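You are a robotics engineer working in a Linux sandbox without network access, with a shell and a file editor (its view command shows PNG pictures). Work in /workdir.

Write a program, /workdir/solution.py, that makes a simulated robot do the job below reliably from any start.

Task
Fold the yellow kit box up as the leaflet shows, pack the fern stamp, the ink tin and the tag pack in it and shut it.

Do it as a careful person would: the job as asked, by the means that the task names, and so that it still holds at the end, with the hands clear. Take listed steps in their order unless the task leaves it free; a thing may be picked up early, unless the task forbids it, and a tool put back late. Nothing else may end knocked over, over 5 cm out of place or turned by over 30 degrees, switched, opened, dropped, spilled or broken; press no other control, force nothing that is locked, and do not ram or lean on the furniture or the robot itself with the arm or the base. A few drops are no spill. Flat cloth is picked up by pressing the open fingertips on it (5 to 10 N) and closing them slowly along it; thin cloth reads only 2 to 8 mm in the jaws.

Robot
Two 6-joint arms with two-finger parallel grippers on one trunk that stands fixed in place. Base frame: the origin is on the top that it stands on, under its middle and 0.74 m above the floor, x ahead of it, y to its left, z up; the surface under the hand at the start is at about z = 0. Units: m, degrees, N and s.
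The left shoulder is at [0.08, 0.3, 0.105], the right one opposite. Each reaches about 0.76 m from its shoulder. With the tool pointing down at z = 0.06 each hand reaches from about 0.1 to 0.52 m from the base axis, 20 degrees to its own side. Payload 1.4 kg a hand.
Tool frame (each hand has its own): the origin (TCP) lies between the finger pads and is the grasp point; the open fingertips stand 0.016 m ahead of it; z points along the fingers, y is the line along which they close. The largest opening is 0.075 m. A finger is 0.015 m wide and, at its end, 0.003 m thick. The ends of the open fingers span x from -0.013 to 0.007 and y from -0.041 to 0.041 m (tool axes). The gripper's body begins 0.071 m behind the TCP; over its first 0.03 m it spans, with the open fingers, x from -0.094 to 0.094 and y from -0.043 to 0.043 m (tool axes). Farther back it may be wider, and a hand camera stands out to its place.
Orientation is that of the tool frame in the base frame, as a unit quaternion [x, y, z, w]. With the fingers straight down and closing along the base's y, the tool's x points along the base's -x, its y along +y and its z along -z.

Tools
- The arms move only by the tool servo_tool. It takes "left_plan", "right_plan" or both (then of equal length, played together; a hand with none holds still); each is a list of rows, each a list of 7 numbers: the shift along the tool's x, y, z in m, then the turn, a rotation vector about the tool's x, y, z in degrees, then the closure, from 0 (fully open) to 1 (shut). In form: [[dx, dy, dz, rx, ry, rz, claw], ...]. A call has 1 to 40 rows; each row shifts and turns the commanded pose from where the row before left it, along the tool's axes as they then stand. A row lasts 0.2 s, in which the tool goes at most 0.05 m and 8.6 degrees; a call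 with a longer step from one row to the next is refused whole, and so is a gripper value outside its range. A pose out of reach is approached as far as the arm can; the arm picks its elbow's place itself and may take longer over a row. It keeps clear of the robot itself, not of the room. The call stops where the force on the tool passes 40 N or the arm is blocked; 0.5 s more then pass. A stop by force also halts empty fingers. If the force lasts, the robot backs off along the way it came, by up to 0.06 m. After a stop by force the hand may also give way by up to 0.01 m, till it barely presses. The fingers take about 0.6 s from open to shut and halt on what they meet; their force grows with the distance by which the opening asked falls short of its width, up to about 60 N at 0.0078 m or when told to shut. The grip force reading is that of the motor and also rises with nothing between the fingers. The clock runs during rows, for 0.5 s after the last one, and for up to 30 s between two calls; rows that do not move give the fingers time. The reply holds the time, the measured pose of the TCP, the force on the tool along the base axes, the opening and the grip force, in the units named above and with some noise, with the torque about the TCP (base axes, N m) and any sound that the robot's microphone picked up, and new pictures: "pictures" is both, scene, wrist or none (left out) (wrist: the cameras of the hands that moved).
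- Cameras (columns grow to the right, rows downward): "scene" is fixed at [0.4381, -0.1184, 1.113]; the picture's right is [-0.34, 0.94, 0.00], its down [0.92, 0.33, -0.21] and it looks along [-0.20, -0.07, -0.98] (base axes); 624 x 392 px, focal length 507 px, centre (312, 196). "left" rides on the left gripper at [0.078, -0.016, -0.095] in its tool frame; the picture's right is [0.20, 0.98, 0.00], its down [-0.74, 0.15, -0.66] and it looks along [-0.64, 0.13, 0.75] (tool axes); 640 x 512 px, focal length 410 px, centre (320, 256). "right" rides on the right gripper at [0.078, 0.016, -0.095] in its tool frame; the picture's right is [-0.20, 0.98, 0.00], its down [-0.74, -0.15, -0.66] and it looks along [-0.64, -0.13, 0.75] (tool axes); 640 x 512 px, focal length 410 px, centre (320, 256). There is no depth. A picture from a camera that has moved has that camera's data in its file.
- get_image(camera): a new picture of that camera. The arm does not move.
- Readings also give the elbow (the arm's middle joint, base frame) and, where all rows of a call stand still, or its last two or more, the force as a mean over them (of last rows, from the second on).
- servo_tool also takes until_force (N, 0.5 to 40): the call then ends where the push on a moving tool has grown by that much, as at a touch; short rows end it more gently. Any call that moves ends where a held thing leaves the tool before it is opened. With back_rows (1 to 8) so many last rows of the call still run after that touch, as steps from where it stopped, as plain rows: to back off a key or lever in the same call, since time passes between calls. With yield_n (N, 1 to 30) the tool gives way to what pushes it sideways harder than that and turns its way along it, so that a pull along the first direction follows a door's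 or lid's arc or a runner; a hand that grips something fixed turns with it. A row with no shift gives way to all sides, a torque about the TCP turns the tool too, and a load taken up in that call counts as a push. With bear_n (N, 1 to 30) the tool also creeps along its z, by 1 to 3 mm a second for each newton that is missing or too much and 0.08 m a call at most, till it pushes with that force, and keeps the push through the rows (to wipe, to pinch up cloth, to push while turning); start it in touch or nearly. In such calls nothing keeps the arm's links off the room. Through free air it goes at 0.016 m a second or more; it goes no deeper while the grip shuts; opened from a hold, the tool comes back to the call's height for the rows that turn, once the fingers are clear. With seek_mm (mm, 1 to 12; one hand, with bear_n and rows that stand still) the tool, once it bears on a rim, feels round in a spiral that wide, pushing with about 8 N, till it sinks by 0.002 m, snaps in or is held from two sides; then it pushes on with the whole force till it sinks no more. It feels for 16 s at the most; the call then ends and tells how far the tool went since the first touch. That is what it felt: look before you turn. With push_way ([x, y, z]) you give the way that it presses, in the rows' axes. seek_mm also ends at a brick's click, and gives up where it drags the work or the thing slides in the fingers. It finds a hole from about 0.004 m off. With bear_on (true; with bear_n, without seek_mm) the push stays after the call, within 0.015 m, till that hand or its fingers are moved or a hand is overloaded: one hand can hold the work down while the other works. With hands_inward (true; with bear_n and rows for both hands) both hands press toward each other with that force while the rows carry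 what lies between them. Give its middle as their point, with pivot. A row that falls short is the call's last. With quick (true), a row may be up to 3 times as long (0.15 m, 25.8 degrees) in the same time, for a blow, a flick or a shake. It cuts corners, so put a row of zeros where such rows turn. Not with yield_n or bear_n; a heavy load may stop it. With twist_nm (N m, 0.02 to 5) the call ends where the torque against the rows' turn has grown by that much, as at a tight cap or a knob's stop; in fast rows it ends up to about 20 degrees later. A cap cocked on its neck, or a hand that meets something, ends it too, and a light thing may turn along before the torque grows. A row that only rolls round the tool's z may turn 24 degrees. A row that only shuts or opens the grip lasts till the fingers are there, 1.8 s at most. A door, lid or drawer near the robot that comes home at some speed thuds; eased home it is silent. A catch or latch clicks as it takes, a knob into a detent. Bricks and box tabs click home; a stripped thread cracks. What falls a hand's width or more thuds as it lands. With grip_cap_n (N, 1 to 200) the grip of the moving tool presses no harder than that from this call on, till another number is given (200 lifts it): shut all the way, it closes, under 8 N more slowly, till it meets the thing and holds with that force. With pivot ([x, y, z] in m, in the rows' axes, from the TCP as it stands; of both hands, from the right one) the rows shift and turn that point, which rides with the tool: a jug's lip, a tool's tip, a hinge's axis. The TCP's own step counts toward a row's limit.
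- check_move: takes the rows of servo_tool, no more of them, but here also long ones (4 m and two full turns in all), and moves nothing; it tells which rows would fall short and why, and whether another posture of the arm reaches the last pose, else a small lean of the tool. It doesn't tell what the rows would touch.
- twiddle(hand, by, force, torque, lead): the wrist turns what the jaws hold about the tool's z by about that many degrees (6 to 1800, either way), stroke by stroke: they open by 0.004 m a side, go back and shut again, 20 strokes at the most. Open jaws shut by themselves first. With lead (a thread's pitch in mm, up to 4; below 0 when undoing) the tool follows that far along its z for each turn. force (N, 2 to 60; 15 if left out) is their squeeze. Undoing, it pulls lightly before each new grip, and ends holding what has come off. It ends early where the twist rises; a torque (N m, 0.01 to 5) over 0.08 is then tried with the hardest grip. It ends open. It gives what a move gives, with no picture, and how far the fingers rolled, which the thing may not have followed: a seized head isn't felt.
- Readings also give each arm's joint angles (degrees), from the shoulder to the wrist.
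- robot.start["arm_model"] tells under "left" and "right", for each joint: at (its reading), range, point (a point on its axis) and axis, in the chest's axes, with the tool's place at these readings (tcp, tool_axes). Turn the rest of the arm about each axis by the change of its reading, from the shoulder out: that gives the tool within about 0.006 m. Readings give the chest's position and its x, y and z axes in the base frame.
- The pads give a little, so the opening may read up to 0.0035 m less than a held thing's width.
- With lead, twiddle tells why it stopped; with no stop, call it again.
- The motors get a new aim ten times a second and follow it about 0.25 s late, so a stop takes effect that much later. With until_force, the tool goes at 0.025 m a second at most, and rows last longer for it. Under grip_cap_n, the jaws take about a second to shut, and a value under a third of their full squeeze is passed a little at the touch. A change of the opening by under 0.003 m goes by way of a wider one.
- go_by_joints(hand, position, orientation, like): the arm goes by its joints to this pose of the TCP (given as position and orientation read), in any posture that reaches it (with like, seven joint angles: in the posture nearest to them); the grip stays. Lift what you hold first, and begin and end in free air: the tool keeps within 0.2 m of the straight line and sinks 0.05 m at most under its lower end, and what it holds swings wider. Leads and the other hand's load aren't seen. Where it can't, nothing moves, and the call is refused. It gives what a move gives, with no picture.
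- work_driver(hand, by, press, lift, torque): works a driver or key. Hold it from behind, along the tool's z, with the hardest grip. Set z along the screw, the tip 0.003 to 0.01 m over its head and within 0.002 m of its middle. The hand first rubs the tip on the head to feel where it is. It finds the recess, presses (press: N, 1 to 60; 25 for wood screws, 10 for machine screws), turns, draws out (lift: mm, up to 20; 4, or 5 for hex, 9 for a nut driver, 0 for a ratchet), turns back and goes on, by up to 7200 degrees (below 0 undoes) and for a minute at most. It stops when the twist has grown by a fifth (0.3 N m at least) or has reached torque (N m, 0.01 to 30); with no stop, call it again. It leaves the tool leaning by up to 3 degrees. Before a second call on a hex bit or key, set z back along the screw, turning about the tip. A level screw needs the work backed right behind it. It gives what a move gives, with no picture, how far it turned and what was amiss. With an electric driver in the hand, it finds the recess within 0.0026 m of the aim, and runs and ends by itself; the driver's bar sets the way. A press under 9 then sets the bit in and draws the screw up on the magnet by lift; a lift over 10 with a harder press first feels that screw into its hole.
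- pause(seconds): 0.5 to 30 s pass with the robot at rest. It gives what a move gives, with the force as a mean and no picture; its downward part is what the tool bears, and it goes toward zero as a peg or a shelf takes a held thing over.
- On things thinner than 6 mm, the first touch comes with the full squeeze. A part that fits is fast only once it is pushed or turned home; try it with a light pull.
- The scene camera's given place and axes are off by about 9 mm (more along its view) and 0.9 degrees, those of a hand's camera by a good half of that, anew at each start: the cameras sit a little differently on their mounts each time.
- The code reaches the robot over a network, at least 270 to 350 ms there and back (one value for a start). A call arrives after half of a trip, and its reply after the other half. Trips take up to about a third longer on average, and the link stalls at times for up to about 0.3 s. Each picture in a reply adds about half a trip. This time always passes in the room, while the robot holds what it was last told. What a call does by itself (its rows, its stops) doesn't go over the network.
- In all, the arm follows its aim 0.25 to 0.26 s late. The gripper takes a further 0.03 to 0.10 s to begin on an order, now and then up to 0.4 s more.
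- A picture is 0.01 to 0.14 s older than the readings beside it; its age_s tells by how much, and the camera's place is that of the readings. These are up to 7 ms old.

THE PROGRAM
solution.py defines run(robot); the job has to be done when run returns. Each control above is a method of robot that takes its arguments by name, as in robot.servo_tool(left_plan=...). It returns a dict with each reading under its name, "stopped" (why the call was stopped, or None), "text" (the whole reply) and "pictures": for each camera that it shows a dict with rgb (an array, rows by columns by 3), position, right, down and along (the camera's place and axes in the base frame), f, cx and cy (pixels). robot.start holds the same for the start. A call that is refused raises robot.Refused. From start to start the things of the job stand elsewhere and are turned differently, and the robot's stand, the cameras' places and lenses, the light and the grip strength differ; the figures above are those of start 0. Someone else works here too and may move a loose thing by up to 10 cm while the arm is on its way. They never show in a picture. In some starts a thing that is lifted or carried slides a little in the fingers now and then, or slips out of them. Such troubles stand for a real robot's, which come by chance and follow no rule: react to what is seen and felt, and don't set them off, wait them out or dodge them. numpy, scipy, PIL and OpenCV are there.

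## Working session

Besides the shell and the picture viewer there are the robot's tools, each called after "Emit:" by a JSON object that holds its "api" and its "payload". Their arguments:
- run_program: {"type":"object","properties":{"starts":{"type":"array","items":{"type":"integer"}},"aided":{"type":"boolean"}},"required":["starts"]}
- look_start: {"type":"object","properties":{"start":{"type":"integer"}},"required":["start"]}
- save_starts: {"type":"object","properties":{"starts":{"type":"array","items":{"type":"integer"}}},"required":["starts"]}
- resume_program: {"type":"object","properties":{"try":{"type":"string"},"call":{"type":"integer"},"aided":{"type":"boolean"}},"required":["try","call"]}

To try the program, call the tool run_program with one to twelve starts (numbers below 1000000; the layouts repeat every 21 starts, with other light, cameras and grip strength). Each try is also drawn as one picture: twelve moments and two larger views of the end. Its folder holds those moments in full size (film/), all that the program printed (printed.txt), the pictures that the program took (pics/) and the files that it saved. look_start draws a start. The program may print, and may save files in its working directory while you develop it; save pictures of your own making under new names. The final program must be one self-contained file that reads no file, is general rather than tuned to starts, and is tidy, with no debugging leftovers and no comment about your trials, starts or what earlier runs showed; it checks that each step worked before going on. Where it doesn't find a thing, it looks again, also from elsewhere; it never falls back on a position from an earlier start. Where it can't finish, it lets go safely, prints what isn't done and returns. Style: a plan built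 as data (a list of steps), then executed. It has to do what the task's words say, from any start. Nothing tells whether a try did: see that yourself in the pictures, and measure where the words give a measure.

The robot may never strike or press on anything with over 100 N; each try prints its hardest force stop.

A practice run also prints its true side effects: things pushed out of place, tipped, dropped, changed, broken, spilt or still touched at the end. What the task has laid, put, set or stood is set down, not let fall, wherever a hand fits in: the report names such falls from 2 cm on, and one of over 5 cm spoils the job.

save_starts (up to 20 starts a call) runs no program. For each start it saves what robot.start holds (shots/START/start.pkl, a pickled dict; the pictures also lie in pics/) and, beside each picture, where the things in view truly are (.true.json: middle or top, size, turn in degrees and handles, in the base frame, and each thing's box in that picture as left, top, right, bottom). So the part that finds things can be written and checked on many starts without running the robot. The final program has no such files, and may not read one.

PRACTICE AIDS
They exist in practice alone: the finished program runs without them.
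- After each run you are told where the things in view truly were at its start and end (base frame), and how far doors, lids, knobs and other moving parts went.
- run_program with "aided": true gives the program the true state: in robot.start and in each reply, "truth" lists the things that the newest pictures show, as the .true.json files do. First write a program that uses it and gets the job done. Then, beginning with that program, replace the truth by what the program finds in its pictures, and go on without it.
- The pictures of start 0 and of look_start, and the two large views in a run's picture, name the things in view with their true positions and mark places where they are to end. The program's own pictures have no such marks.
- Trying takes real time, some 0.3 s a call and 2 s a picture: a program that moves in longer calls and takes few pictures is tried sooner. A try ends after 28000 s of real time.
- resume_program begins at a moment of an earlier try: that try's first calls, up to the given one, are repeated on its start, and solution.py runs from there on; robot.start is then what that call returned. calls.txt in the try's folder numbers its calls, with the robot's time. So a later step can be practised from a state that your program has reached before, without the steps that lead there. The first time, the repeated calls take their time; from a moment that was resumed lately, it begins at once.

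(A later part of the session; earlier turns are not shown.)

```bash
cd /workdir; wc -l src/*.py; cat src/a_head.py
```

```text
  319 src/a_head.py
  134 src/b_model.py
  412 src/c_vision.py
  237 src/d_job.py
  250 src/e_fold.py
   45 src/f_lid.py
   64 src/z_plan.py
 1461 total
"""Fold the kit box, pack the three goods into it and shut it.

Lengths are in mm, angles in degrees and forces in N.  The box frame lies in the
middle of the box's base, with x toward its right side, y toward the lid and z up.
"""
import re
from contextlib import suppress
from typing import NamedTuple

import cv2
import numpy as np
from scipy.spatial.transform import Rotation

X, Y, Z = np.eye(3)
ZERO = np.zeros(3)
HANDS = ("left", "right")
SIDE = {"left": 1, "right": -1}
OTHER = {"left": "right", "right": "left"}


class Failure(Exception):
    """A step cannot be carried out."""


# ---------------------------------------------------------------- geometry

def sin(angle):
    return np.sin(np.radians(angle))


def cos(angle):
    return np.cos(np.radians(angle))


def atan2(y, x):
    return np.degrees(np.arctan2(y, x))


def wrap(angle, period=360):
    return (angle + period / 2) % period - period / 2


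def vec(*values):
    return np.array(values, float)


def unit(v):
    return np.asarray(v, float) / np.linalg.norm(v)


def rot_x(angle):
    c, s = cos(angle), sin(angle)
    return np.array([[1, 0, 0], [0, c, -s], [0, s, c]])


def rot_y(angle):
    c, s = cos(angle), sin(angle)
    return np.array([[c, 0, s], [0, 1, 0], [-s, 0, c]])


def rot_z(angle):
    c, s = cos(angle), sin(angle)
    return np.array([[c, -s, 0], [s, c, 0], [0, 0, 1]])


def turn(rotvec):
    return Rotation.from_rotvec(np.radians(rotvec)).as_matrix()


def rotvec_of(matrix):
    return np.degrees(Rotation.from_matrix(matrix).as_rotvec())


def frame(z, x):
    """Axes with the given z and with x as near to the given one as can be."""
    z = unit(z)
    x = unit(np.asarray(x, float) - z * (z @ x))
    return np.column_stack([x, np.cross(z, x), z])


def orthonormal(matrix):
    u, _, v = np.linalg.svd(matrix)
    return u @ v


# ---------------------------------------------------------------- the arms

JOINT_RANGE = np.array([[-148, 173], [-88, 118], [2, 175], [-88, 88], [2, 178], [-118, 118]], float)
JOINT_STIFFNESS = vec(63, 85, 80, 11, 11, 10) * 1000    # N mm / rad
JOINT_FRICTION = vec(.17, .48, .38, .17, .26, .26)      # how far a joint trails its command
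UPPER_ARM, FOREARM, WRIST = vec(0, 0, 264), vec(245, 0, 60), vec(74, 0, 0)
WRIST_TO_TCP = vec(44, 0, 166.3)                        # tool axes
MOST_GIVE = 125                                         # an arm this far behind its command is not yet blocked
FINGERTIP = 16
OPEN = 75


def arm_base(hand):
    return vec(60, 300 * SIDE[hand], 105)


def arm_links(hand, q):
    """Shoulder, elbow, both wrist points and TCP, and the tool's axes."""
    side = SIDE[hand]
    axes = rot_z(-side * q[0])
    points = [arm_base(hand) + 20 * axes[:, 0]]
    for pitch, link in ((q[1], UPPER_ARM), (q[2] - 90, FOREARM), (q[3], WRIST)):
        axes = axes @ rot_y(pitch)
        points.append(points[-1] + axes @ link)
    axes = axes @ rot_z(side * (q[4] - 90)) @ rot_x(-side * q[5]) @ rot_y(90)
    return points + [points[-1] + axes @ WRIST_TO_TCP], axes


def forward(hand, q):
    points, axes = arm_links(hand, q)
    return points[-1], axes


def inverse(hand, tcp, axes):
    """Joint angles for a pose, and their margin to the limits (below 0: out of reach)."""
    side = SIDE[hand]
    wrist = tcp - axes @ WRIST_TO_TCP - arm_base(hand)
    azimuth = atan2(wrist[1], wrist[0])
    local = rot_z(-azimuth) @ axes @ rot_y(-90)
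    pitch = atan2(-local[2, 0], local[0, 0])
    yaw = np.degrees(np.arcsin(np.clip(local[1, 0], -1, 1)))
    rest = rot_z(-yaw) @ rot_y(-pitch) @ local
    out = np.hypot(*wrist[:2]) - 20 - WRIST[0] * cos(pitch)
    up = wrist[2] + WRIST[0] * sin(pitch)
    a, b = UPPER_ARM[2], np.linalg.norm(FOREARM)
    stretch = (out * out + up * up - a * a - b * b) / (2 * a * b)
    bend = np.degrees(np.arccos(np.clip(stretch, -1, 1)))
    shoulder = atan2(out, up) - atan2(b * sin(bend), a + b * cos(bend))
    elbow = bend + atan2(FOREARM[2], FOREARM[0])
    q = vec(-side * azimuth, shoulder, elbow, pitch - shoulder - elbow + 90,
            90 + side * yaw, -side * atan2(rest[2, 1], rest[1, 1]))
    return q, min((q - JOINT_RANGE[:, 0]).min(), (JOINT_RANGE[:, 1] - q).min(), (.97 - stretch) * 100)


def jacobian(hand, q, offset):
    """Shift of a point of the tool per radian of each joint."""
    def place(angles):
        tcp, axes = forward(hand, angles)
        return tcp + axes @ offset
    here = place(q)
    return np.column_stack([(place(q + .01 * d) - here) / np.radians(.01) for d in np.eye(6)])


def read_pose(reply, hand):
    return (np.array(reply[hand + "_position"]) * 1000,
            Rotation.from_quat(reply[hand + "_orientation"]).as_matrix())


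def read_joints(reply, hand):
    return inverse(hand, *read_pose(reply, hand))[0]


class Aim(NamedTuple):
    """Where a hand is meant to be and how hard it is meant to push."""
    point: np.ndarray           # a fingertip, or the middle between the two
    axes: np.ndarray
    opening: float = 0
    finger: float = 0           # the fingertip at point: 1 or -1 along the tool's y
    force: np.ndarray = ZERO
    squeeze: bool = False       # the jaws are told to shut, whatever their opening

    @property
    def offset(self):
        return vec(0, self.finger * self.opening / 2, FINGERTIP)

    @property
    def tcp(self):
        return self.point - self.axes @ self.offset

    def but(self, shift=ZERO, **changes):
        return self._replace(point=self.point + shift, **changes)

    def joints(self, hand):
        """The joint angles to ask for, so that the soft arm gives the force at the point."""
        aim = self
        hinge = unit(np.cross(Z, arm_base(hand) - self.point))
        for _ in range(10):     # where the wrist falls short, the hand rolls back or leans toward its shoulder
            q, margin = inverse(hand, aim.tcp, aim.axes)
            if margin > 2:
                break
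            axis = SIDE[hand] * np.sign(q[5]) * aim.axes[:, 2] if abs(q[5]) > JOINT_RANGE[5, 1] - 2 else hinge
            aim = aim.but(axes=turn(axis * min(6, 2.5 - margin)) @ aim.axes)
        else:
            raise Failure(f"the {hand} hand cannot reach {self.point.round()}")
        if self.force.any():
            q = q + np.degrees(jacobian(hand, q, self.offset).T @ self.force / JOINT_STIFFNESS)
        return q

    def toward(self, goal, share):
        start = self.tcp + self.axes @ self._replace(finger=goal.finger).offset
        return goal._replace(
            point=start + (goal.point - start) * share,
            axes=self.axes @ turn(rotvec_of(self.axes.T @ goal.axes) * share),
            opening=self.opening + (goal.opening - self.opening) * share,
            force=self.force + (goal.force - self.force) * share)


class Arms:
    """Moves the hands, making up for joint offsets, sag and friction."""

    def __init__(self, robot):
        self.robot = robot
        self.reply = robot.start
        self.offsets = {hand: np.zeros(6) for hand in HANDS}    # true minus read angles
        self.jaws = {hand: OPEN for hand in HANDS}
        self.command, self.aim, self.joints, self.sag, self.heading = {}, {}, {}, {}, {}
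        self.heard = ""
        for hand in HANDS:
            self.rest(hand)

    def true_joints(self, hand):
        return read_joints(self.reply, hand) + self.offsets[hand]

    def opening(self, hand):
        return self.reply[hand + "_width"] * 1000

    def force(self, hand):
        return np.array(self.reply[hand + "_contact_force"])

    def actual(self, hand):
        """Where the point that was last aimed has got to."""
        tcp, axes = forward(hand, self.true_joints(hand))
        return tcp + axes @ self.aim[hand].offset

    def rest(self, hand):
        """Take the pose that the hand has as its aim."""
        self.command[hand] = read_pose(self.reply, hand)
        self.joints[hand] = self.true_joints(hand)
        self.sag[hand] = self.heading[hand] = np.zeros(6)
        tcp, axes = forward(hand, self.joints[hand])
        self.aim[hand] = Aim(tcp + FINGERTIP * axes[:, 2], axes, self.jaws[hand])

    def move(self, paths, step=25, **options):
        """Lead the hands along straight lines through their aims, in step with each other."""
        paths = {hand: [path] if isinstance(path, Aim) else path for hand, path in paths.items()}
        rows = {hand: [] for hand in paths}
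        last = {hand: self.aim[hand] for hand in paths}
        for i in range(max(map(len, paths.values()))):
            goals = {hand: path[min(i, len(path) - 1)] for hand, path in paths.items()}
            count = max(max(self._row_count(hand, last[hand].joints(hand), goal.joints(hand), step),
                            int(abs(goal.opening - last[hand].opening) * 2 / step))
                        for hand, goal in goals.items())
            for hand, goal in goals.items():
                for k in range(1, count + 1):
                    aim = last[hand].toward(goal, k / count)
                    rows[hand].append((aim.joints(hand), 0 if aim.squeeze else aim.opening))
            last = goals
        self._play(rows, last, options)

    def swing(self, goals):
        """Take the hands through free air to their aims by turning the joints evenly."""
        ends = {hand: goal.joints(hand) for hand, goal in goals.items()}
        count = 1
        while True:
            ways = {hand: np.linspace(self.joints[hand], end, count + 1) for hand, end in ends.items()}
            if all(self._row_count(hand, a, b, 35) == 1
                   for hand, way in ways.items() for a, b in zip(way, way[1:])):
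                break
            count += 1 + count // 6
        self._play({hand: [(q, 0 if goal.squeeze else goal.opening) for q in ways[hand][1:]]
                    for hand, goal in goals.items()}, goals, {})

    def settle(self, hands, within=1.5):
        """In free air, work off what the hands lack to their aims."""
        for _ in range(3):
            off = [h for h in hands if np.linalg.norm(self.actual(h) - self.aim[h].point) > within]
            if not off:
                return
            for hand in off:
                asked = inverse(hand, *self.command[hand])[0] - JOINT_FRICTION * self.heading[hand]
                self.sag[hand] = np.clip(asked - read_joints(self.reply, hand), -2.5, 2.5)
            self.move({hand: self.aim[hand] for hand in off})

    def wait(self, seconds):
        self._receive(self.robot.pause(seconds=seconds))

    @staticmethod
    def _row_count(hand, start, end, step):
        (p, a), (q, b) = forward(hand, start), forward(hand, end)
        return int(max(np.linalg.norm(q - p) / step, np.linalg.norm(rotvec_of(a.T @ b)) / min(7, step / 2))) + 1

    def _row(self, hand, q, jaws):
        self.heading[hand] = np.clip(self.heading[hand] + (q - self.joints[hand]) / .25, -1, 1)
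        self.joints[hand] = q
        q = q - self.offsets[hand] + self.sag[hand] + JOINT_FRICTION * self.heading[hand]
        goal, goal_axes = forward(hand, np.clip(q, JOINT_RANGE[:, 0] + .5, JOINT_RANGE[:, 1] - .5))
        tcp, axes = self.command[hand]
        shift, twist = axes.T @ (goal - tcp), rotvec_of(axes.T @ goal_axes)
        scale = 1 / max(1, np.linalg.norm(shift) / 49, np.linalg.norm(twist) / 8.5)
        self.command[hand] = tcp + axes @ shift * scale, axes @ turn(twist * scale)
        if abs(jaws - self.jaws[hand]) > 3.2 or jaws in (0, OPEN):   # smaller changes open the jaws first
            self.jaws[hand] = jaws
        return [*(shift * scale / 1000).tolist(), *(twist * scale).tolist(),
                float(np.clip(1 - self.jaws[hand] / OPEN, 0, 1))]

    def _play(self, rows, goals, options):
        self.aim.update(goals)
        while count := len(next(iter(rows.values()))):
            plans = {hand + "_plan": [self._row(hand, *row) for row in way[:40]] for hand, way in rows.items()}
            self._receive(self.robot.servo_tool(**plans, **options))
            stop = self.reply["stopped"] or ""
            slipped = re.search(r"row (\d+).*left the tool", stop)
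            if (stop and not slipped) or "out of reach" in self.reply["text"]:
                raise Failure(f"a move fell short: {stop or 'out of reach'}")
            for hand in HANDS if slipped else ():       # card that gives way in the jaws halts both arms
                self.command[hand] = read_pose(self.reply, hand)
                rows.setdefault(hand, [(self.joints[hand], self.jaws[hand])] * count)
            played = min(int(slipped[1]), max(1, count - 3)) if slipped else 40
            rows = {hand: way[played:] for hand, way in rows.items()}

    def _receive(self, reply):
        self.reply = reply
        self.heard += reply["text"]
```

```bash
cd /workdir; cat src/d_job.py
```

```text
# ---------------------------------------------------------------- the job

def lean(toward, angle):
    """The way the fingers point when the hand's top leans so far toward a level direction."""
    return -cos(angle) * Z - sin(angle) * unit(toward)


def parked(hand):
    """An aim at which a hand is out of the other one's way."""
    return Aim(vec(330, 290 * SIDE[hand], 170), frame(lean(-X, 15), -X))


def sweep(name, angles):
    return [{name: angle} for angle in angles]


class Job:
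    """The robot, and what it knows about the box."""

    WATCH = {"left": ((-60, 200, 150), -40), "right": ((-100, -140, 150), 25)}   # place and heading

    def __init__(self, robot):
        self.robot = robot
        self.arms = Arms(robot)
        self.tracker = Tracker(robot.start)
        self.obstacles = None
        self.room_to_left = 0       # the table is free up to this y

    @property
    def folds(self):
        return self.tracker.folds

    @property
    def axes(self):
        return rot_z(self.tracker.pose[2])

    def point(self, local):
        return vec(*self.tracker.pose[:2], 0) + self.axes @ local

    def aim(self, point, pointing, camera_side, opening=0, finger=ZERO, force=ZERO, squeeze=False):
        """An aim told in the box frame; finger picks the fingertip that lies that way."""
        axes = frame(pointing, camera_side)
        return Aim(self.point(point), self.axes @ axes, opening, np.sign(axes[:, 1] @ finger),
                   self.axes @ force, squeeze)

    def shoot(self, name):
        return Shot(name, self.robot.get_image(camera=name)["pictures"][name], self.arms.reply)

    def learn(self, shots, doubts=(), reach=50):
        seen = self.tracker.update(shots, doubts, reach) > .5
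        self.arms.offsets = {hand: self.tracker.state[where] for hand, where in Tracker.OFFSETS.items()}
        return seen

    def glance(self, hand, moved=()):
        """Take the box's place, and the folds that have moved, anew from a hand that is about to work on it."""
        before = self.tracker.pose.copy()
        self.tracker.expect_pose(5)
        self.tracker.expect_folds({name: self.folds[name] + 4 for name in moved}, 8)
        if not self.learn([self.shoot(hand)], [sweep(name, range(0, 50, 4)) for name in moved]) \
                or np.linalg.norm(self.tracker.pose - before) > 20:
            raise Failure("the box is not where it was")

    def watch(self, hand, centre=None):
        """The aim from which a hand overlooks the work."""
        if centre is None:
            centre = vec(max(self.tracker.pose[0], 270), self.tracker.pose[1], 0)
        place, heading = self.WATCH[hand]
        back = -rot_z(heading)[:, 0]
        return Aim(np.clip(centre, (240, -160, 0), (350, -20, 0)) + place, frame(lean(back, 12), back))

    def stand_back(self, hands=HANDS):
        self.arms.swing({hand: self.watch(hand) for hand in hands})

    def inspect(self, expected=None, doubts=()):
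        """Step back and measure the box with all three cameras; search for it if need be."""
        self.stand_back()
        self.arms.wait(.5)
        shots = [self.shoot(name) for name in ("scene", *HANDS)]
        self.tracker.expect_folds(expected or {})
        self.tracker.expect_pose(12)
        if not self.learn(shots, doubts):
            self.tracker.search(shots[0])
            if not self.learn(shots, doubts):
                raise Failure("the box cannot be made out")

    def let_go(self):
        """Take the pressure off, open the hands and lift them clear."""
        arms = self.arms
        for hand in HANDS:
            arms.rest(hand)
            if arms.opening(hand) > 1:
                arms.move({hand: [arms.aim[hand].but(opening=min(OPEN, arms.opening(hand) + 14))] * 3})
        for hand in 2 * sorted(HANDS, key=lambda hand: -arms.aim[hand].point[2]):
            aim = arms.aim[hand]
            out = aim.but(-aim.axes[:, 2] * np.clip(110 - aim.point[2], 0, 85))
            rise = max(0, 150 - out.point[2])
            with suppress(Failure):     # the other hand may be in the way until it is lifted
                arms.move({hand: [out, out.but(rise * (Z + .5 * SIDE[hand] * Y))]})
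            arms.rest(hand)


# ---------------------------------------------------------------- finding and placing the blank

WORK = vec(320, -62, -90)           # the box is folded with its lid away from the robot
LID_WORK = vec(200, -62, -90)       # here the lid too lies on the table
TABLE_X = 425                       # the table reaches at least this far
BLANK_MIDDLE = 55 * Y
STRAIGHT = 3                        # a route begins with so many poses in a straight line


def obstacle_map(job, shot):
    """What stands on the table besides the blank."""
    camera = job.tracker.camera(shot)
    x, y = np.meshgrid(GRID_X, GRID_Y, indexing="ij")
    blank = grown(camera.cover(shot.light.shape, [
        outline @ job.axes.T + job.point(ZERO) for outline in panel_corners(job.folds)]), 2)
    free_view = from_above(shot.hidden | blank, camera, outside=1) == 0
    colour = np.log(from_above(shot.rgb, camera) + 5)
    colour -= np.median(colour[free_view & (np.abs(x - 240) < 170) & (np.abs(y + 80) < 220)], 0)
    things = ((np.ptp(colour, axis=2) > .3) | (colour.mean(2) < -.36)) & (x < TABLE_X)
    things |= (from_above(shot.yellow, camera) > .5) & (x < TABLE_X + 40)
    things = cv2.morphologyEx((things & free_view).astype("u1"), cv2.MORPH_OPEN, np.ones((4, 4)))
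    return cv2.morphologyEx(things, cv2.MORPH_CLOSE, np.ones((15, 15))) > 0


def find_blank(job, attempt):
    """Find the blank from above, then learn the errors of the arms and cameras on it."""
    arms, tracker = job.arms, job.tracker
    aside = {"left": (330, 330 + 30 * attempt, 200), "right": (170 - 40 * attempt, -620, 200)}
    for hand, place in aside.items():
        back = (arm_base(hand) - place) * (1, 1, 0)
        aside[hand] = Aim(vec(*place), frame(lean(back, 25), back), OPEN)
    arms.move({hand: arms.aim[hand].but(50 * Z) for hand in HANDS})
    arms.swing(aside)
    scene = job.shoot("scene")
    if tracker.search(scene) < .7 or not job.learn([scene], reach=24):
        raise Failure("the flat box is not to be seen")
    for hand in HANDS:
        shots = []
        nearest = next(y for y in range(60 * SIDE[hand] - 40, 900, 10)
                       if np.linalg.norm((job.point(y * Y) - arm_base(hand))[:2]) > 255)
        for target, height, swivel in ((0, 130, 0), (70, 90, -30), (30, 70, 35)):
            centre = job.point((nearest + target) * Y)
            back = unit((arm_base(hand) - centre) * (1, 1, 0))
            camera_side = rot_z(swivel * SIDE[hand]) @ back
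            view = Aim(centre + 20 * camera_side + height * Z, frame(lean(back, 16), camera_side), OPEN)
            if not shots:
                arms.swing({hand: view.but(50 * Z)})
            arms.move({hand: [view] * 3})
            shots.append(job.shoot(hand))
        tracker.fit_mount(hand, shots)
        if not job.learn(shots, reach=110):
            raise Failure(f"the {hand} hand's camera does not make out the box")
        arms.move({hand: view.but(80 * Z)})
        arms.swing({hand: job.watch(hand).but(70 * Y * (hand == "left"))})
    job.obstacles = obstacle_map(job, scene)
    blocked = job.obstacles[(GRID_X > 150) & (GRID_X < TABLE_X)].sum(0) > 3
    job.room_to_left = GRID_Y[blocked & (GRID_Y > 30)].min(initial=400)


def route(job, goal):
    """Poses that draw the blank straight out from what may lie on its lid, then take it to a goal by a free way."""
    def hazard(part, margin):
        distance = cv2.distanceTransform((~(job.obstacles & part)).astype("u1"), cv2.DIST_L2, 5) * CELL
        return np.maximum(1 - distance / margin, 0) ** 2

    start = job.tracker.pose
    angle = wrap(goal[2] - start[2])
    yaws = start[2] + angle * np.r_[np.zeros(STRAIGHT + 1), np.linspace(0, 1, int(abs(angle) / 7) + 2), 1, 1]
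    left, right = hazard(GRID_Y > 60, 60), hazard(GRID_Y <= 60, 24)
    xs, ys = GRID_X[::2], GRID_Y[::2]
    cost = (xs[:, None] - start[0]) ** 2. + (ys - start[1]) ** 2.
    sideways = (xs[:, None] - start[0]) * cos(start[2]) + (ys - start[1]) * sin(start[2])
    costs = []
    for number, yaw in enumerate(yaws):
        for axis in (0, 1):
            cost = np.min([np.roll(cost, k, axis) + .25 * k * k for k in range(-8, 9)], 0)
        flat = number <= STRAIGHT
        outline = stencil([corners @ rot_z(yaw).T for corners in panel_corners(job.folds)], 330)
        beyond = xs + (rot_z(yaw) @ BLANK_MIDDLE)[0] - (TABLE_X - 45)
        cost = cost + overlap((12 if flat else 4) * left + 8 * right, outline)[::2, ::2] \
            + 40 * np.maximum(beyond, 0)[:, None] + flat * sideways ** 2
        costs.append(cost)
    poses = [vec(*goal[:2], yaws[-1])]
    for yaw, cost in zip(yaws[::-1], costs[::-1]):
        away = ((xs[:, None] - poses[0][0]) ** 2 + (ys - poses[0][1]) ** 2) / (2 * CELL) ** 2
        row, column = np.unravel_index((cost + .25 * away).argmin(), cost.shape)
        poses.insert(0, vec(xs[row], ys[column], yaw))
    poses = np.array([start] + poses[1:])
    poses[1:-1] = (poses[:-2] + 2 * poses[1:-1] + poses[2:]) / 4
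    return poses


def slide(job, poses, y=0, camera_side=-Y):
    """Hold the box by its right side wall and take it through the poses; in a turn its lid is raised."""
    arms, hand = job.arms, "right"
    flare = 90 - job.folds["right side"]

    def astride(height, opening, x=SIDE_X):
        return job.aim((x, y, height), -Z, camera_side, opening)

    middle = SIDE_X + 30 * sin(flare)
    arms.swing({"left": parked("left")})
    arms.swing({hand: astride(110, 44, middle)})
    job.glance(hand)
    arms.move({hand: astride(62, 44, middle)}, grip_cap_n=30)
    arms.settle([hand], 3)
    arms.move({hand: [astride(14, 44, middle), astride(14, 20, middle)] + [astride(14, 0)] * 3}, step=14)
    if not 0 < arms.opening(hand) < 7:
        raise Failure("the side wall is not in the hand")
    path = []
    for number, pose in enumerate(poses):
        job.tracker.expect_pose(10, pose)
        raised = (number > STRAIGHT) * np.clip(abs(pose[2] - poses[-1][2]) / 25 - .3, 0, 1)
        tilt = rot_x(9 * raised) @ rot_y((flare + 5) * raised)
        path.append(job.aim(tilt @ (SIDE_X, y, 17) + 42 * raised * Z, tilt @ -Z, tilt @ camera_side))
    arms.move({hand: path}, step=8)
    arms.move({hand: [astride(14, 0), astride(14, 20, SIDE_X + 3), astride(14, 44, middle),
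                      astride(110, 44, middle)]}, step=14)
    job.inspect({"right side": 90 - flare})


def fitted(job, goal, room):
    """A pose moved to the right as far as it takes to have that much room on its left."""
    return vec(goal[0], np.clip(job.room_to_left - room, goal[1] - 55, goal[1]), goal[2])


def lies_at(job, goal, room):
    error = wrap(job.tracker.pose - fitted(job, goal, room), vec(9000, 9000, 360))
    return (np.abs(error) < (14, 12, 4)).all()


def place_box(job, attempt, goal, room):
    start, goal = job.tracker.pose, fitted(job, goal, room)
    slide(job, route(job, goal) if abs(goal[2] - start[2]) > 10 else np.linspace(start, goal, 4))
```

```bash
cd /workdir; cat src/e_fold.py src/f_lid.py src/z_plan.py
```

```text
# ---------------------------------------------------------------- folding

RUB = 7     # the thrust with which an edge is rubbed up


class Hinge(NamedTuple):
    """A panel that lies flat on the table, and the closed hand that is to fold it up."""
    job: Job
    hand: str
    panels: tuple           # those that bend, the outermost last
    crease: np.ndarray
    out: np.ndarray         # from the crease to the free edge
    depth: float
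    camera_side: np.ndarray
    aside: float = 0        # the hand leans toward its camera's side
    slant: float = 28       # and at most so far outward

    @property
    def edge(self):
        axes, shift = panel_frames(self.job.folds)[self.panels[-1]]
        return axes @ (self.crease + self.depth * self.out) + shift - CARD / 2 * Z

    @property
    def swing(self):
        return atan2(self.edge[2], (self.edge - self.crease) @ self.out)

    def at(self, swing, gap=2, slant=0, below=0, push=0, thrust=0):
        """An aim by the free edge as it stands at that swing; push acts across the panel, thrust along it."""
        along, normal = cos(swing) * self.out + sin(swing) * Z, cos(swing) * Z - sin(swing) * self.out
        pointing = cos(self.aside) * lean(self.out, min(slant, self.slant)) - sin(self.aside) * self.camera_side
        return self.job.aim(self.crease + (self.depth + gap) * along - below * Z, pointing,
                            self.camera_side, force=push * normal - thrust * along)

    def rub_up(self, swing, slant):
        """Set the fingertips on the table against the cut edge and take it up with them."""
        meet = [self.at(0, 9, -2, below) for below in (-6, -3, -1)]
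        meet += [self.at(0, 8, -2, 1, -1), self.at(0, 1, -2, 2, -3, RUB), self.at(0, 1, -2, 2, -2, RUB),
                 self.at(0, 1, -2, 1, 0, RUB)]
        self.job.arms.move({self.hand: meet + [
            self.at(a, 1, slant * min(1, a / 9), 0, min(2.5, a / 12), RUB)
            for a in np.linspace(0, swing, 4 + int(swing / 10))[1:]]}, step=9)

    def lift_edge(self, enough):
        """Each lift leaves the edge a little higher, and so gives the next one more hold."""
        job, arms, hand = self.job, self.job.arms, self.hand
        arms.swing({hand: self.at(0, 10, below=-70)})
        for lifts in range(7):
            job.glance(hand, self.panels if lifts else ())
            arms.move({hand: self.at(0, 10, below=-10)})
            arms.settle([hand], 2.5)
            if self.swing >= enough:
                return
            if self.swing < 3:
                self.rub_up(8, -5)
                arms.move({hand: [self.at(8, 1, -5, thrust=RUB)] * 3 + [self.at(6, 3, -5), self.at(4, 12, -2, -4)]})
            swing = 45 - self.swing / 2
            self.rub_up(swing, -9)
            arms.wait(2.5)
            arms.move({hand: [self.at(swing, 3, -9), self.at(swing, 16), self.at(0, 10, below=-70)]}, step=18)
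        raise Failure("the edge slips off the fingers")

    def fold(self, angle, press):
        """Take the edge up, push the panel over, and press it there to set."""
        def on_way(swing, share=1, rise=0):
            over = np.interp(swing, (60, 110), (0, 1))
            push = min(press, np.interp(swing, (0, 60, 100, 137, 160), (1.5, 3, 4.4, 7, 20)))
            return self.at(swing, 2 - 15 * over, np.interp(swing, (10, 70), (8, 28)),
                           (8 - rise) * (1 - over) + 4 * over * cos(swing), share * push, 3 * (1 - over))

        job, arms, hand = self.job, self.job.arms, self.hand
        self.lift_edge(15)
        start = np.clip(self.swing - 4, 12, 55)
        arms.move({hand: [on_way(start, 0).but(job.axes @ self.out * 16, force=ZERO), on_way(start, 0)]
                   + [on_way(a) for a in np.linspace(start, 55, 4)]}, step=8)
        lag = np.clip(arms.aim[hand].point[2] - arms.actual(hand)[2], -3, 10)
        arms.move({hand: [on_way(a, rise=lag) for a in np.linspace(55, 125, 7)]}, step=8)
        if (arms.actual(hand) - job.point(self.crease)) @ job.axes @ self.out > 0:
            raise Failure("the panel does not go over")
        arms.move({hand: [on_way(a) for a in np.linspace(135, angle, 3)]}, step=9)
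        arms.wait(5)
        arms.move({hand: [on_way(a, max(0, a - 95) / (angle - 85)) for a in np.linspace(angle - 15, 85, 4)]
                   + [self.at(50, -6, 28), self.at(55, 45, 20)]}, step=14)


def hold_down(job, hand, spot, pointing, camera_side, opening, press=16):
    """Pin the base to the table; gives the way by which the hand is to leave."""
    def above(height, force=0):
        point = vec(*spot, CARD + min(height, 20)) - pointing * max(0, height - 20)
        return job.aim(point, pointing, camera_side, opening, force=-force * Z)

    job.arms.swing({hand: above(90)})
    job.glance(hand)
    job.arms.move({hand: above(12)})
    job.arms.settle([hand], 2.5)
    give = np.linalg.norm(forward(hand, above(0, press).joints(hand))[0] - above(0).tcp)
    job.arms.move({hand: [above(4), above(-2), above(0, press * min(1, MOST_GIVE / give))]})
    return {hand: [above(0), above(20), above(90)]}


def hold_from_afar(job, hand):
    """Pin the base with a hand that leans toward its shoulder, clear of the other arm."""
    spot = vec(-34, 48, 0)
    home = job.axes.T @ (arm_base(hand) - job.point(spot)) * (1, 1, 0)
    slant = np.interp(np.linalg.norm(home), (300, 460), (15, 43))
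    return hold_down(job, hand, spot[:2], lean(home - 200 * X * (slant < 25), slant), rot_z(-20) @ home, 0, 22)


def hold_from_side(job, hand, y=0):
    out = SIGN[hand] * X
    return hold_down(job, hand, (26 * SIGN[hand], y), lean(out, 27), .2 * out - Y, 0, 22)


def fold_side(job, attempt, side, hold):
    helper, name, out = OTHER[side], side + " side", SIGN[side] * X
    hinge = Hinge(job, side, (name,), SIDE_X * out, out, SIDE_DEPTH, -Y)
    job.arms.swing({side: hinge.at(0, 15, below=-75)})
    away = hold(job, helper)
    again = attempt * (job.folds[name] > 60)
    hinge.fold(156 + 3 * again, 16.5 + 1.5 * again)
    job.arms.move(away)
    job.stand_back([helper])
    ears = side + " front ear", side + " back ear"      # the pressing spreads them
    job.inspect({name: 90, **dict.fromkeys(ears, -25)},
                [sweep(name, range(0, 112, 4)), [dict.fromkeys(ears, angle) for angle in range(-60, 5, 4)]])


def fold_ear(job, attempt, name):
    """Lead an ear round with the closed fingers, low and far from its crease so that its wall does not give."""
    side = name.split()[0]
    arms, out, end = job.arms, SIGN[side] * X, np.sign(PANELS[name].crease[1]) * Y

    def on_arc(swing, height=14, push=0):
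        along, normal = cos(swing) * end - sin(swing) * out, -sin(swing) * end - cos(swing) * out
        point = (SIDE_X + 2) * out + EAR_Y * end + (42 - end[1]) * along - 6 * normal + height * Z
        return job.aim(point, lean(out, np.interp(swing, (0, 90, 140), (35, 15, 2))),
                       out - np.interp(swing, (0, 90), (2, 1.4)) * end, force=push * normal)

    away = hold_down(job, OTHER[side], (-55 * out - 24 * end)[:2], lean(.3 * end - out, 20), .8 * end - out, 0, 20)
    start = job.folds[name] - 30
    arms.swing({side: on_arc(start, 150)})
    arms.move({side: on_arc(start, 85)})
    job.glance(side)
    arms.move({side: on_arc(start)})
    arms.settle([side], 3)
    swings = np.r_[start, np.arange(start + 24, 70, 4), np.linspace(max(70, start), 148 + 4 * attempt, 7)]
    arms.move({side: [on_arc(a, push=np.interp(a, (0, 90), (0, 1.2))) for a in swings]}, step=8)
    arms.wait(4)
    arms.move({side: [on_arc(125), on_arc(95), on_arc(65), on_arc(60, 75), on_arc(0, 150)]}, step=18)
    job.stand_back([side])
    arms.move(away)
    job.inspect({name: 88, side + " side": job.folds[side + " side"]}, [sweep(name, range(0, 120, 4))])


def at_front(job, y, z, back=30, opening=0, push=(0, 0), finger=Y, squeeze=False):
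    """An aim for the right hand in the middle plane of the box, its jaws closing along the box's y."""
    return job.aim((9, y, z), rot_x(back) @ lean(X, 22), X, opening, finger, vec(0, *push), squeeze)


def hold_for_front(job):
    return hold_down(job, "left", (-38, 34), rot_x(-16) @ lean(-X, 33), -X, 0, 18)


def inspect_front(job, wall, roll, rolls):
    job.inspect({"front wall": wall, "inner wall": roll},
                [[{"front wall": a, "inner wall": b} for a in range(0, 91, 10) for b in rolls]])


def crease_wall_top(job, attempt):
    """Lift the front strip by its edge, take hold of it, and bend it over against the table."""
    arms, hand = job.arms, "right"

    def holding(wall, back, press=0):
        y, z = FRONT_Y - 48 * cos(wall) - 38 * sin(back), 48 * sin(wall) + 38 * cos(back)
        return at_front(job, y, z, back, push=(0, -press))

    away = hold_for_front(job)
    hinge = Hinge(job, hand, ("front wall", "inner wall"), -101 * Y, -Y, 76.5, X)
    hinge.lift_edge(9)
    _, y, z = hinge.edge - FRONT_Y * Y
    arc = [at_front(job, FRONT_Y - radius * cos(a), radius * sin(a) - 11, min(26, 10 + a / 3),
                    push=(max(.6, 3.4 - a / 20), 1.5))
           for a, radius in np.linspace((atan2(z, -y), np.hypot(y, z) - 4), (68, min(91, np.hypot(y, z) - 5)), 6)]
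    arms.move({hand: [arc[0].but(job.axes @ (-14 * Y), force=ZERO)] + arc}, step=9)
    arms.wait(3)
    arms.move({hand: [at_front(job, -160, 66, 18), at_front(job, -178, 62, 12), at_front(job, -170, 100, 10),
                      at_front(job, -118, 100, 10, 60)]}, grip_cap_n=25)
    arms.move({hand: [at_front(job, -124, 46, 14, 60), at_front(job, -110, 58, 18, 44),
                      at_front(job, -106, 70, 18, 20), holding(48, 15), holding(48, 15)]}, step=9)
    if not 0 < arms.opening(hand) < 6:
        raise Failure("the inner wall is not in the hand")
    arms.move({hand: [holding(35, 0), holding(18, -12, 1), holding(0, -24, 5)]}, step=8)
    arms.wait(4)
    arms.move({hand: [holding(20, -24), holding(40, -22), holding(55, -20)]}, step=10)
    arms.wait(3)
    arms.move({hand: [at_front(job, -112, 66, -5, opening, finger=ZERO) for opening in (20, 45)]
               + [at_front(job, -125, 130, 5, 45, finger=ZERO)]})
    job.stand_back([hand])
    arms.move(away)
    inspect_front(job, 30, 62, range(0, 91, 15))


def raise_front_wall(job, attempt):
    arms, hand = job.arms, "right"
    away = hold_for_front(job)
    arms.swing({hand: at_front(job, -150, 140, 10)})
    job.glance(hand)
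    arms.move({hand: [at_front(job, -155, 35, 14), at_front(job, -145, 10, 18)]})
    arms.settle([hand], 3)
    arms.move({hand: [at_front(job, -124, 10, 28, push=(1, 1)), at_front(job, -110, 22, push=(1, 2)),
                      at_front(job, -98, 30, 25, push=(2, 2)), at_front(job, -78, 37, 20, push=(4, 0))]}, step=8)
    arms.wait(4)
    arms.move({hand: [at_front(job, -105, 32, 25), at_front(job, -135, 45, 25), at_front(job, -140, 145, 12)]})
    job.stand_back([hand])
    arms.move(away)
    inspect_front(job, 50, job.folds["inner wall"], [job.folds["inner wall"]])


def roll_over(job, attempt):
    """Break the inner wall down over the ears with the far finger, pinch it upright and lever its tabs home."""
    arms, hand = job.arms, "right"

    def astride(height, opening, back, squeeze=False):
        return at_front(job, -82, height, back, opening, (0, -2 * (not squeeze)), -Y, squeeze)

    def levering(back, press):
        return at_front(job, -72, 16, back, 9.5 * cos(back) - 24 * sin(back), (0, -press), squeeze=True)

    away = hold_for_front(job)
    arms.swing({hand: at_front(job, -125, 140, 12)})
    job.glance(hand)
    arms.move({hand: at_front(job, -115, 76, 22, 52)}, grip_cap_n=200)
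    arms.settle([hand])
    arms.move({hand: [at_front(job, *row) for row in (
        (-90, 78, 25, 52, (.5, 0)), (-64, 78, 25, 52, (1, 0)), (-44, 72, 25, 52, (1.5, 0)), (-37, 60, 22, 52, (1, -1)),
        (-37, 46, 18, 52, (0, -4)), (-42, 33, 14, 48, (-1, -4)), (-52, 23, 10, 38, (-2, -3)))]}, step=6)
    arms.heard = ""
    arms.move({hand: [astride(17, 28, 0), astride(15, 28, -4)]}, step=5)
    arms.move({hand: [astride(14, 11, -4, True)] * 8}, step=8)
    if not 6 < arms.opening(hand) < 13:
        raise Failure("the inner wall does not come upright")
    arms.move(away)
    job.stand_back(["left"])
    arms.move({hand: [levering(-4, 8)] * 2}, grip_cap_n=20)
    for back in (-18, -27):
        if "click" not in arms.heard:
            arms.move({hand: [levering(back, 8)] * 4}, step=5)
    arms.move({hand: [levering(0, 0)] + [at_front(job, -60, 16, 0, 31)] * 3 + [at_front(job, -62, 100, 4, 31)]}, step=14)
    inspect_front(job, *((90, 180, [180]) if "click" in arms.heard else (52, 120, range(60, 181, 15))))



def fold_flap(job, attempt):
    away = hold_down(job, "left", (-42, 185), rot_x(14) @ lean(-X, 33), -X, 0, 22)
    Hinge(job, "right", ("flap",), vec(25, FLAP_Y, 0), Y, FLAP_DEPTH, X, 24, 10).fold(166, 6 + attempt)
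    job.stand_back(["right"])
    job.arms.move(away)
    job.inspect({"flap": 100}, [sweep("flap", range(0, 120, 4))])


def fold_wing(job, attempt, side):
    name, out = side + " wing", SIGN[side] * X
    hinge = Hinge(job, side, (name,), WING_X * out + 196 * Y, out, WING_DEPTH, -Y)
    job.arms.swing({side: hinge.at(0, 15, below=-75)})
    away = hold_from_side(job, OTHER[side], 190)
    hinge.fold(157 + 4 * attempt, 5)
    job.arms.move(away)
    job.stand_back([OTHER[side]])
    job.inspect({name: 92}, [sweep(name, range(0, 112, 4))])


def raise_back_wall(job, attempt):
    """Lift the lid by a wing, so that it bends at the foot of the back wall."""
    arms, hand = job.arms, "right"

    def astride(height, opening, swing=0):
        tilt = rot_x(swing)
        return job.aim(BACK_Y * Y + tilt @ (WING_X, 122, height), rot_x(.85 * swing) @ -Z, -Y, opening,
                       force=tilt @ Z * min(1, swing / 12))

    away = hold_from_side(job, "left", 5)
    arms.swing({hand: astride(100, 40)})
    job.glance(hand)
    arms.move({hand: astride(55, 40)}, grip_cap_n=15)
    arms.settle([hand], 3)
    arms.move({hand: [astride(18, 40), astride(18, 20)] + [astride(18, 0)] * 4}, step=14)
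    if not 0 < arms.opening(hand) < 7:
        raise Failure("the wing is not in the hand")
    arms.move({hand: [astride(18, 0, swing) for swing in range(10, 61, 10)]}, step=9)
    arms.wait(4)
    arms.move({hand: [astride(18, 0, 48), astride(18, 0, 36), astride(18, 20, 36), astride(18, 40, 36),
                      astride(90, 40, 30)]}, step=14)
    job.stand_back([hand])
    arms.move(away)
    job.inspect({"back wall": 32, "lid": 0}, [sweep("back wall", range(0, 60, 2))])

# ---------------------------------------------------------------- the plan

class Step(NamedTuple):
    name: str
    action: object          # action(job, attempt, *arguments)
    done: object            # done(job)
    arguments: tuple = ()
    tries: int = 3


def folded(angle, *names):
    return lambda job: all(job.folds[name] >= angle for name in names)


def placing(name, goal, room):
    return Step(name, place_box, lambda job: lies_at(job, goal, room), (goal, room))


def folding_ear(name):
    return Step(f"fold the {name} in", fold_ear, folded(76, name), (name,))


PLAN = [
    Step("find the flat box", find_blank, lambda job: job.obstacles is not None),
    Step("fold the right side up", fold_side, folded(84, "right side"), ("right", hold_from_afar), 4),
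    placing("turn the box to face the robot", WORK, 235),
    Step("fold the left side up", fold_side, folded(84, "left side"), ("left", hold_from_side), 4),
    folding_ear("left front ear"),
    folding_ear("left back ear"),
    placing("make room for the right hand", WORK, 0),
    folding_ear("right front ear"),
    folding_ear("right back ear"),
    Step("crease the top of the front wall", crease_wall_top, folded(45, "inner wall")),
    Step("fold the front wall up", raise_front_wall, folded(42, "front wall")),
    Step("roll the front wall over", roll_over, folded(82, "front wall")),
    placing("draw the lid onto the table", LID_WORK, 225),
    Step("fold the flap in", fold_flap, folded(92, "flap")),
    Step("fold the left wing in", fold_wing, folded(86, "left wing"), ("left",)),
    Step("fold the right wing in", fold_wing, folded(86, "right wing"), ("right",)),
    Step("fold the back wall up", raise_back_wall, folded(22, "back wall")),
]


def carry_out(job, step):
    for attempt in range(step.tries):
        if step.done(job):
            return True
        try:
            step.action(job, attempt, *step.arguments)
        except (Failure, job.robot.Refused) as failure:
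            print(f"{step.name}: {failure}")
            job.let_go()
            with suppress(Failure):
                job.inspect()
    return step.done(job)


def run(robot):
    job = Job(robot)
    for number, step in enumerate(PLAN):
        if not carry_out(job, step):
            print("Not done:", "; ".join(step.name for step in PLAN[number:]))
            return
```

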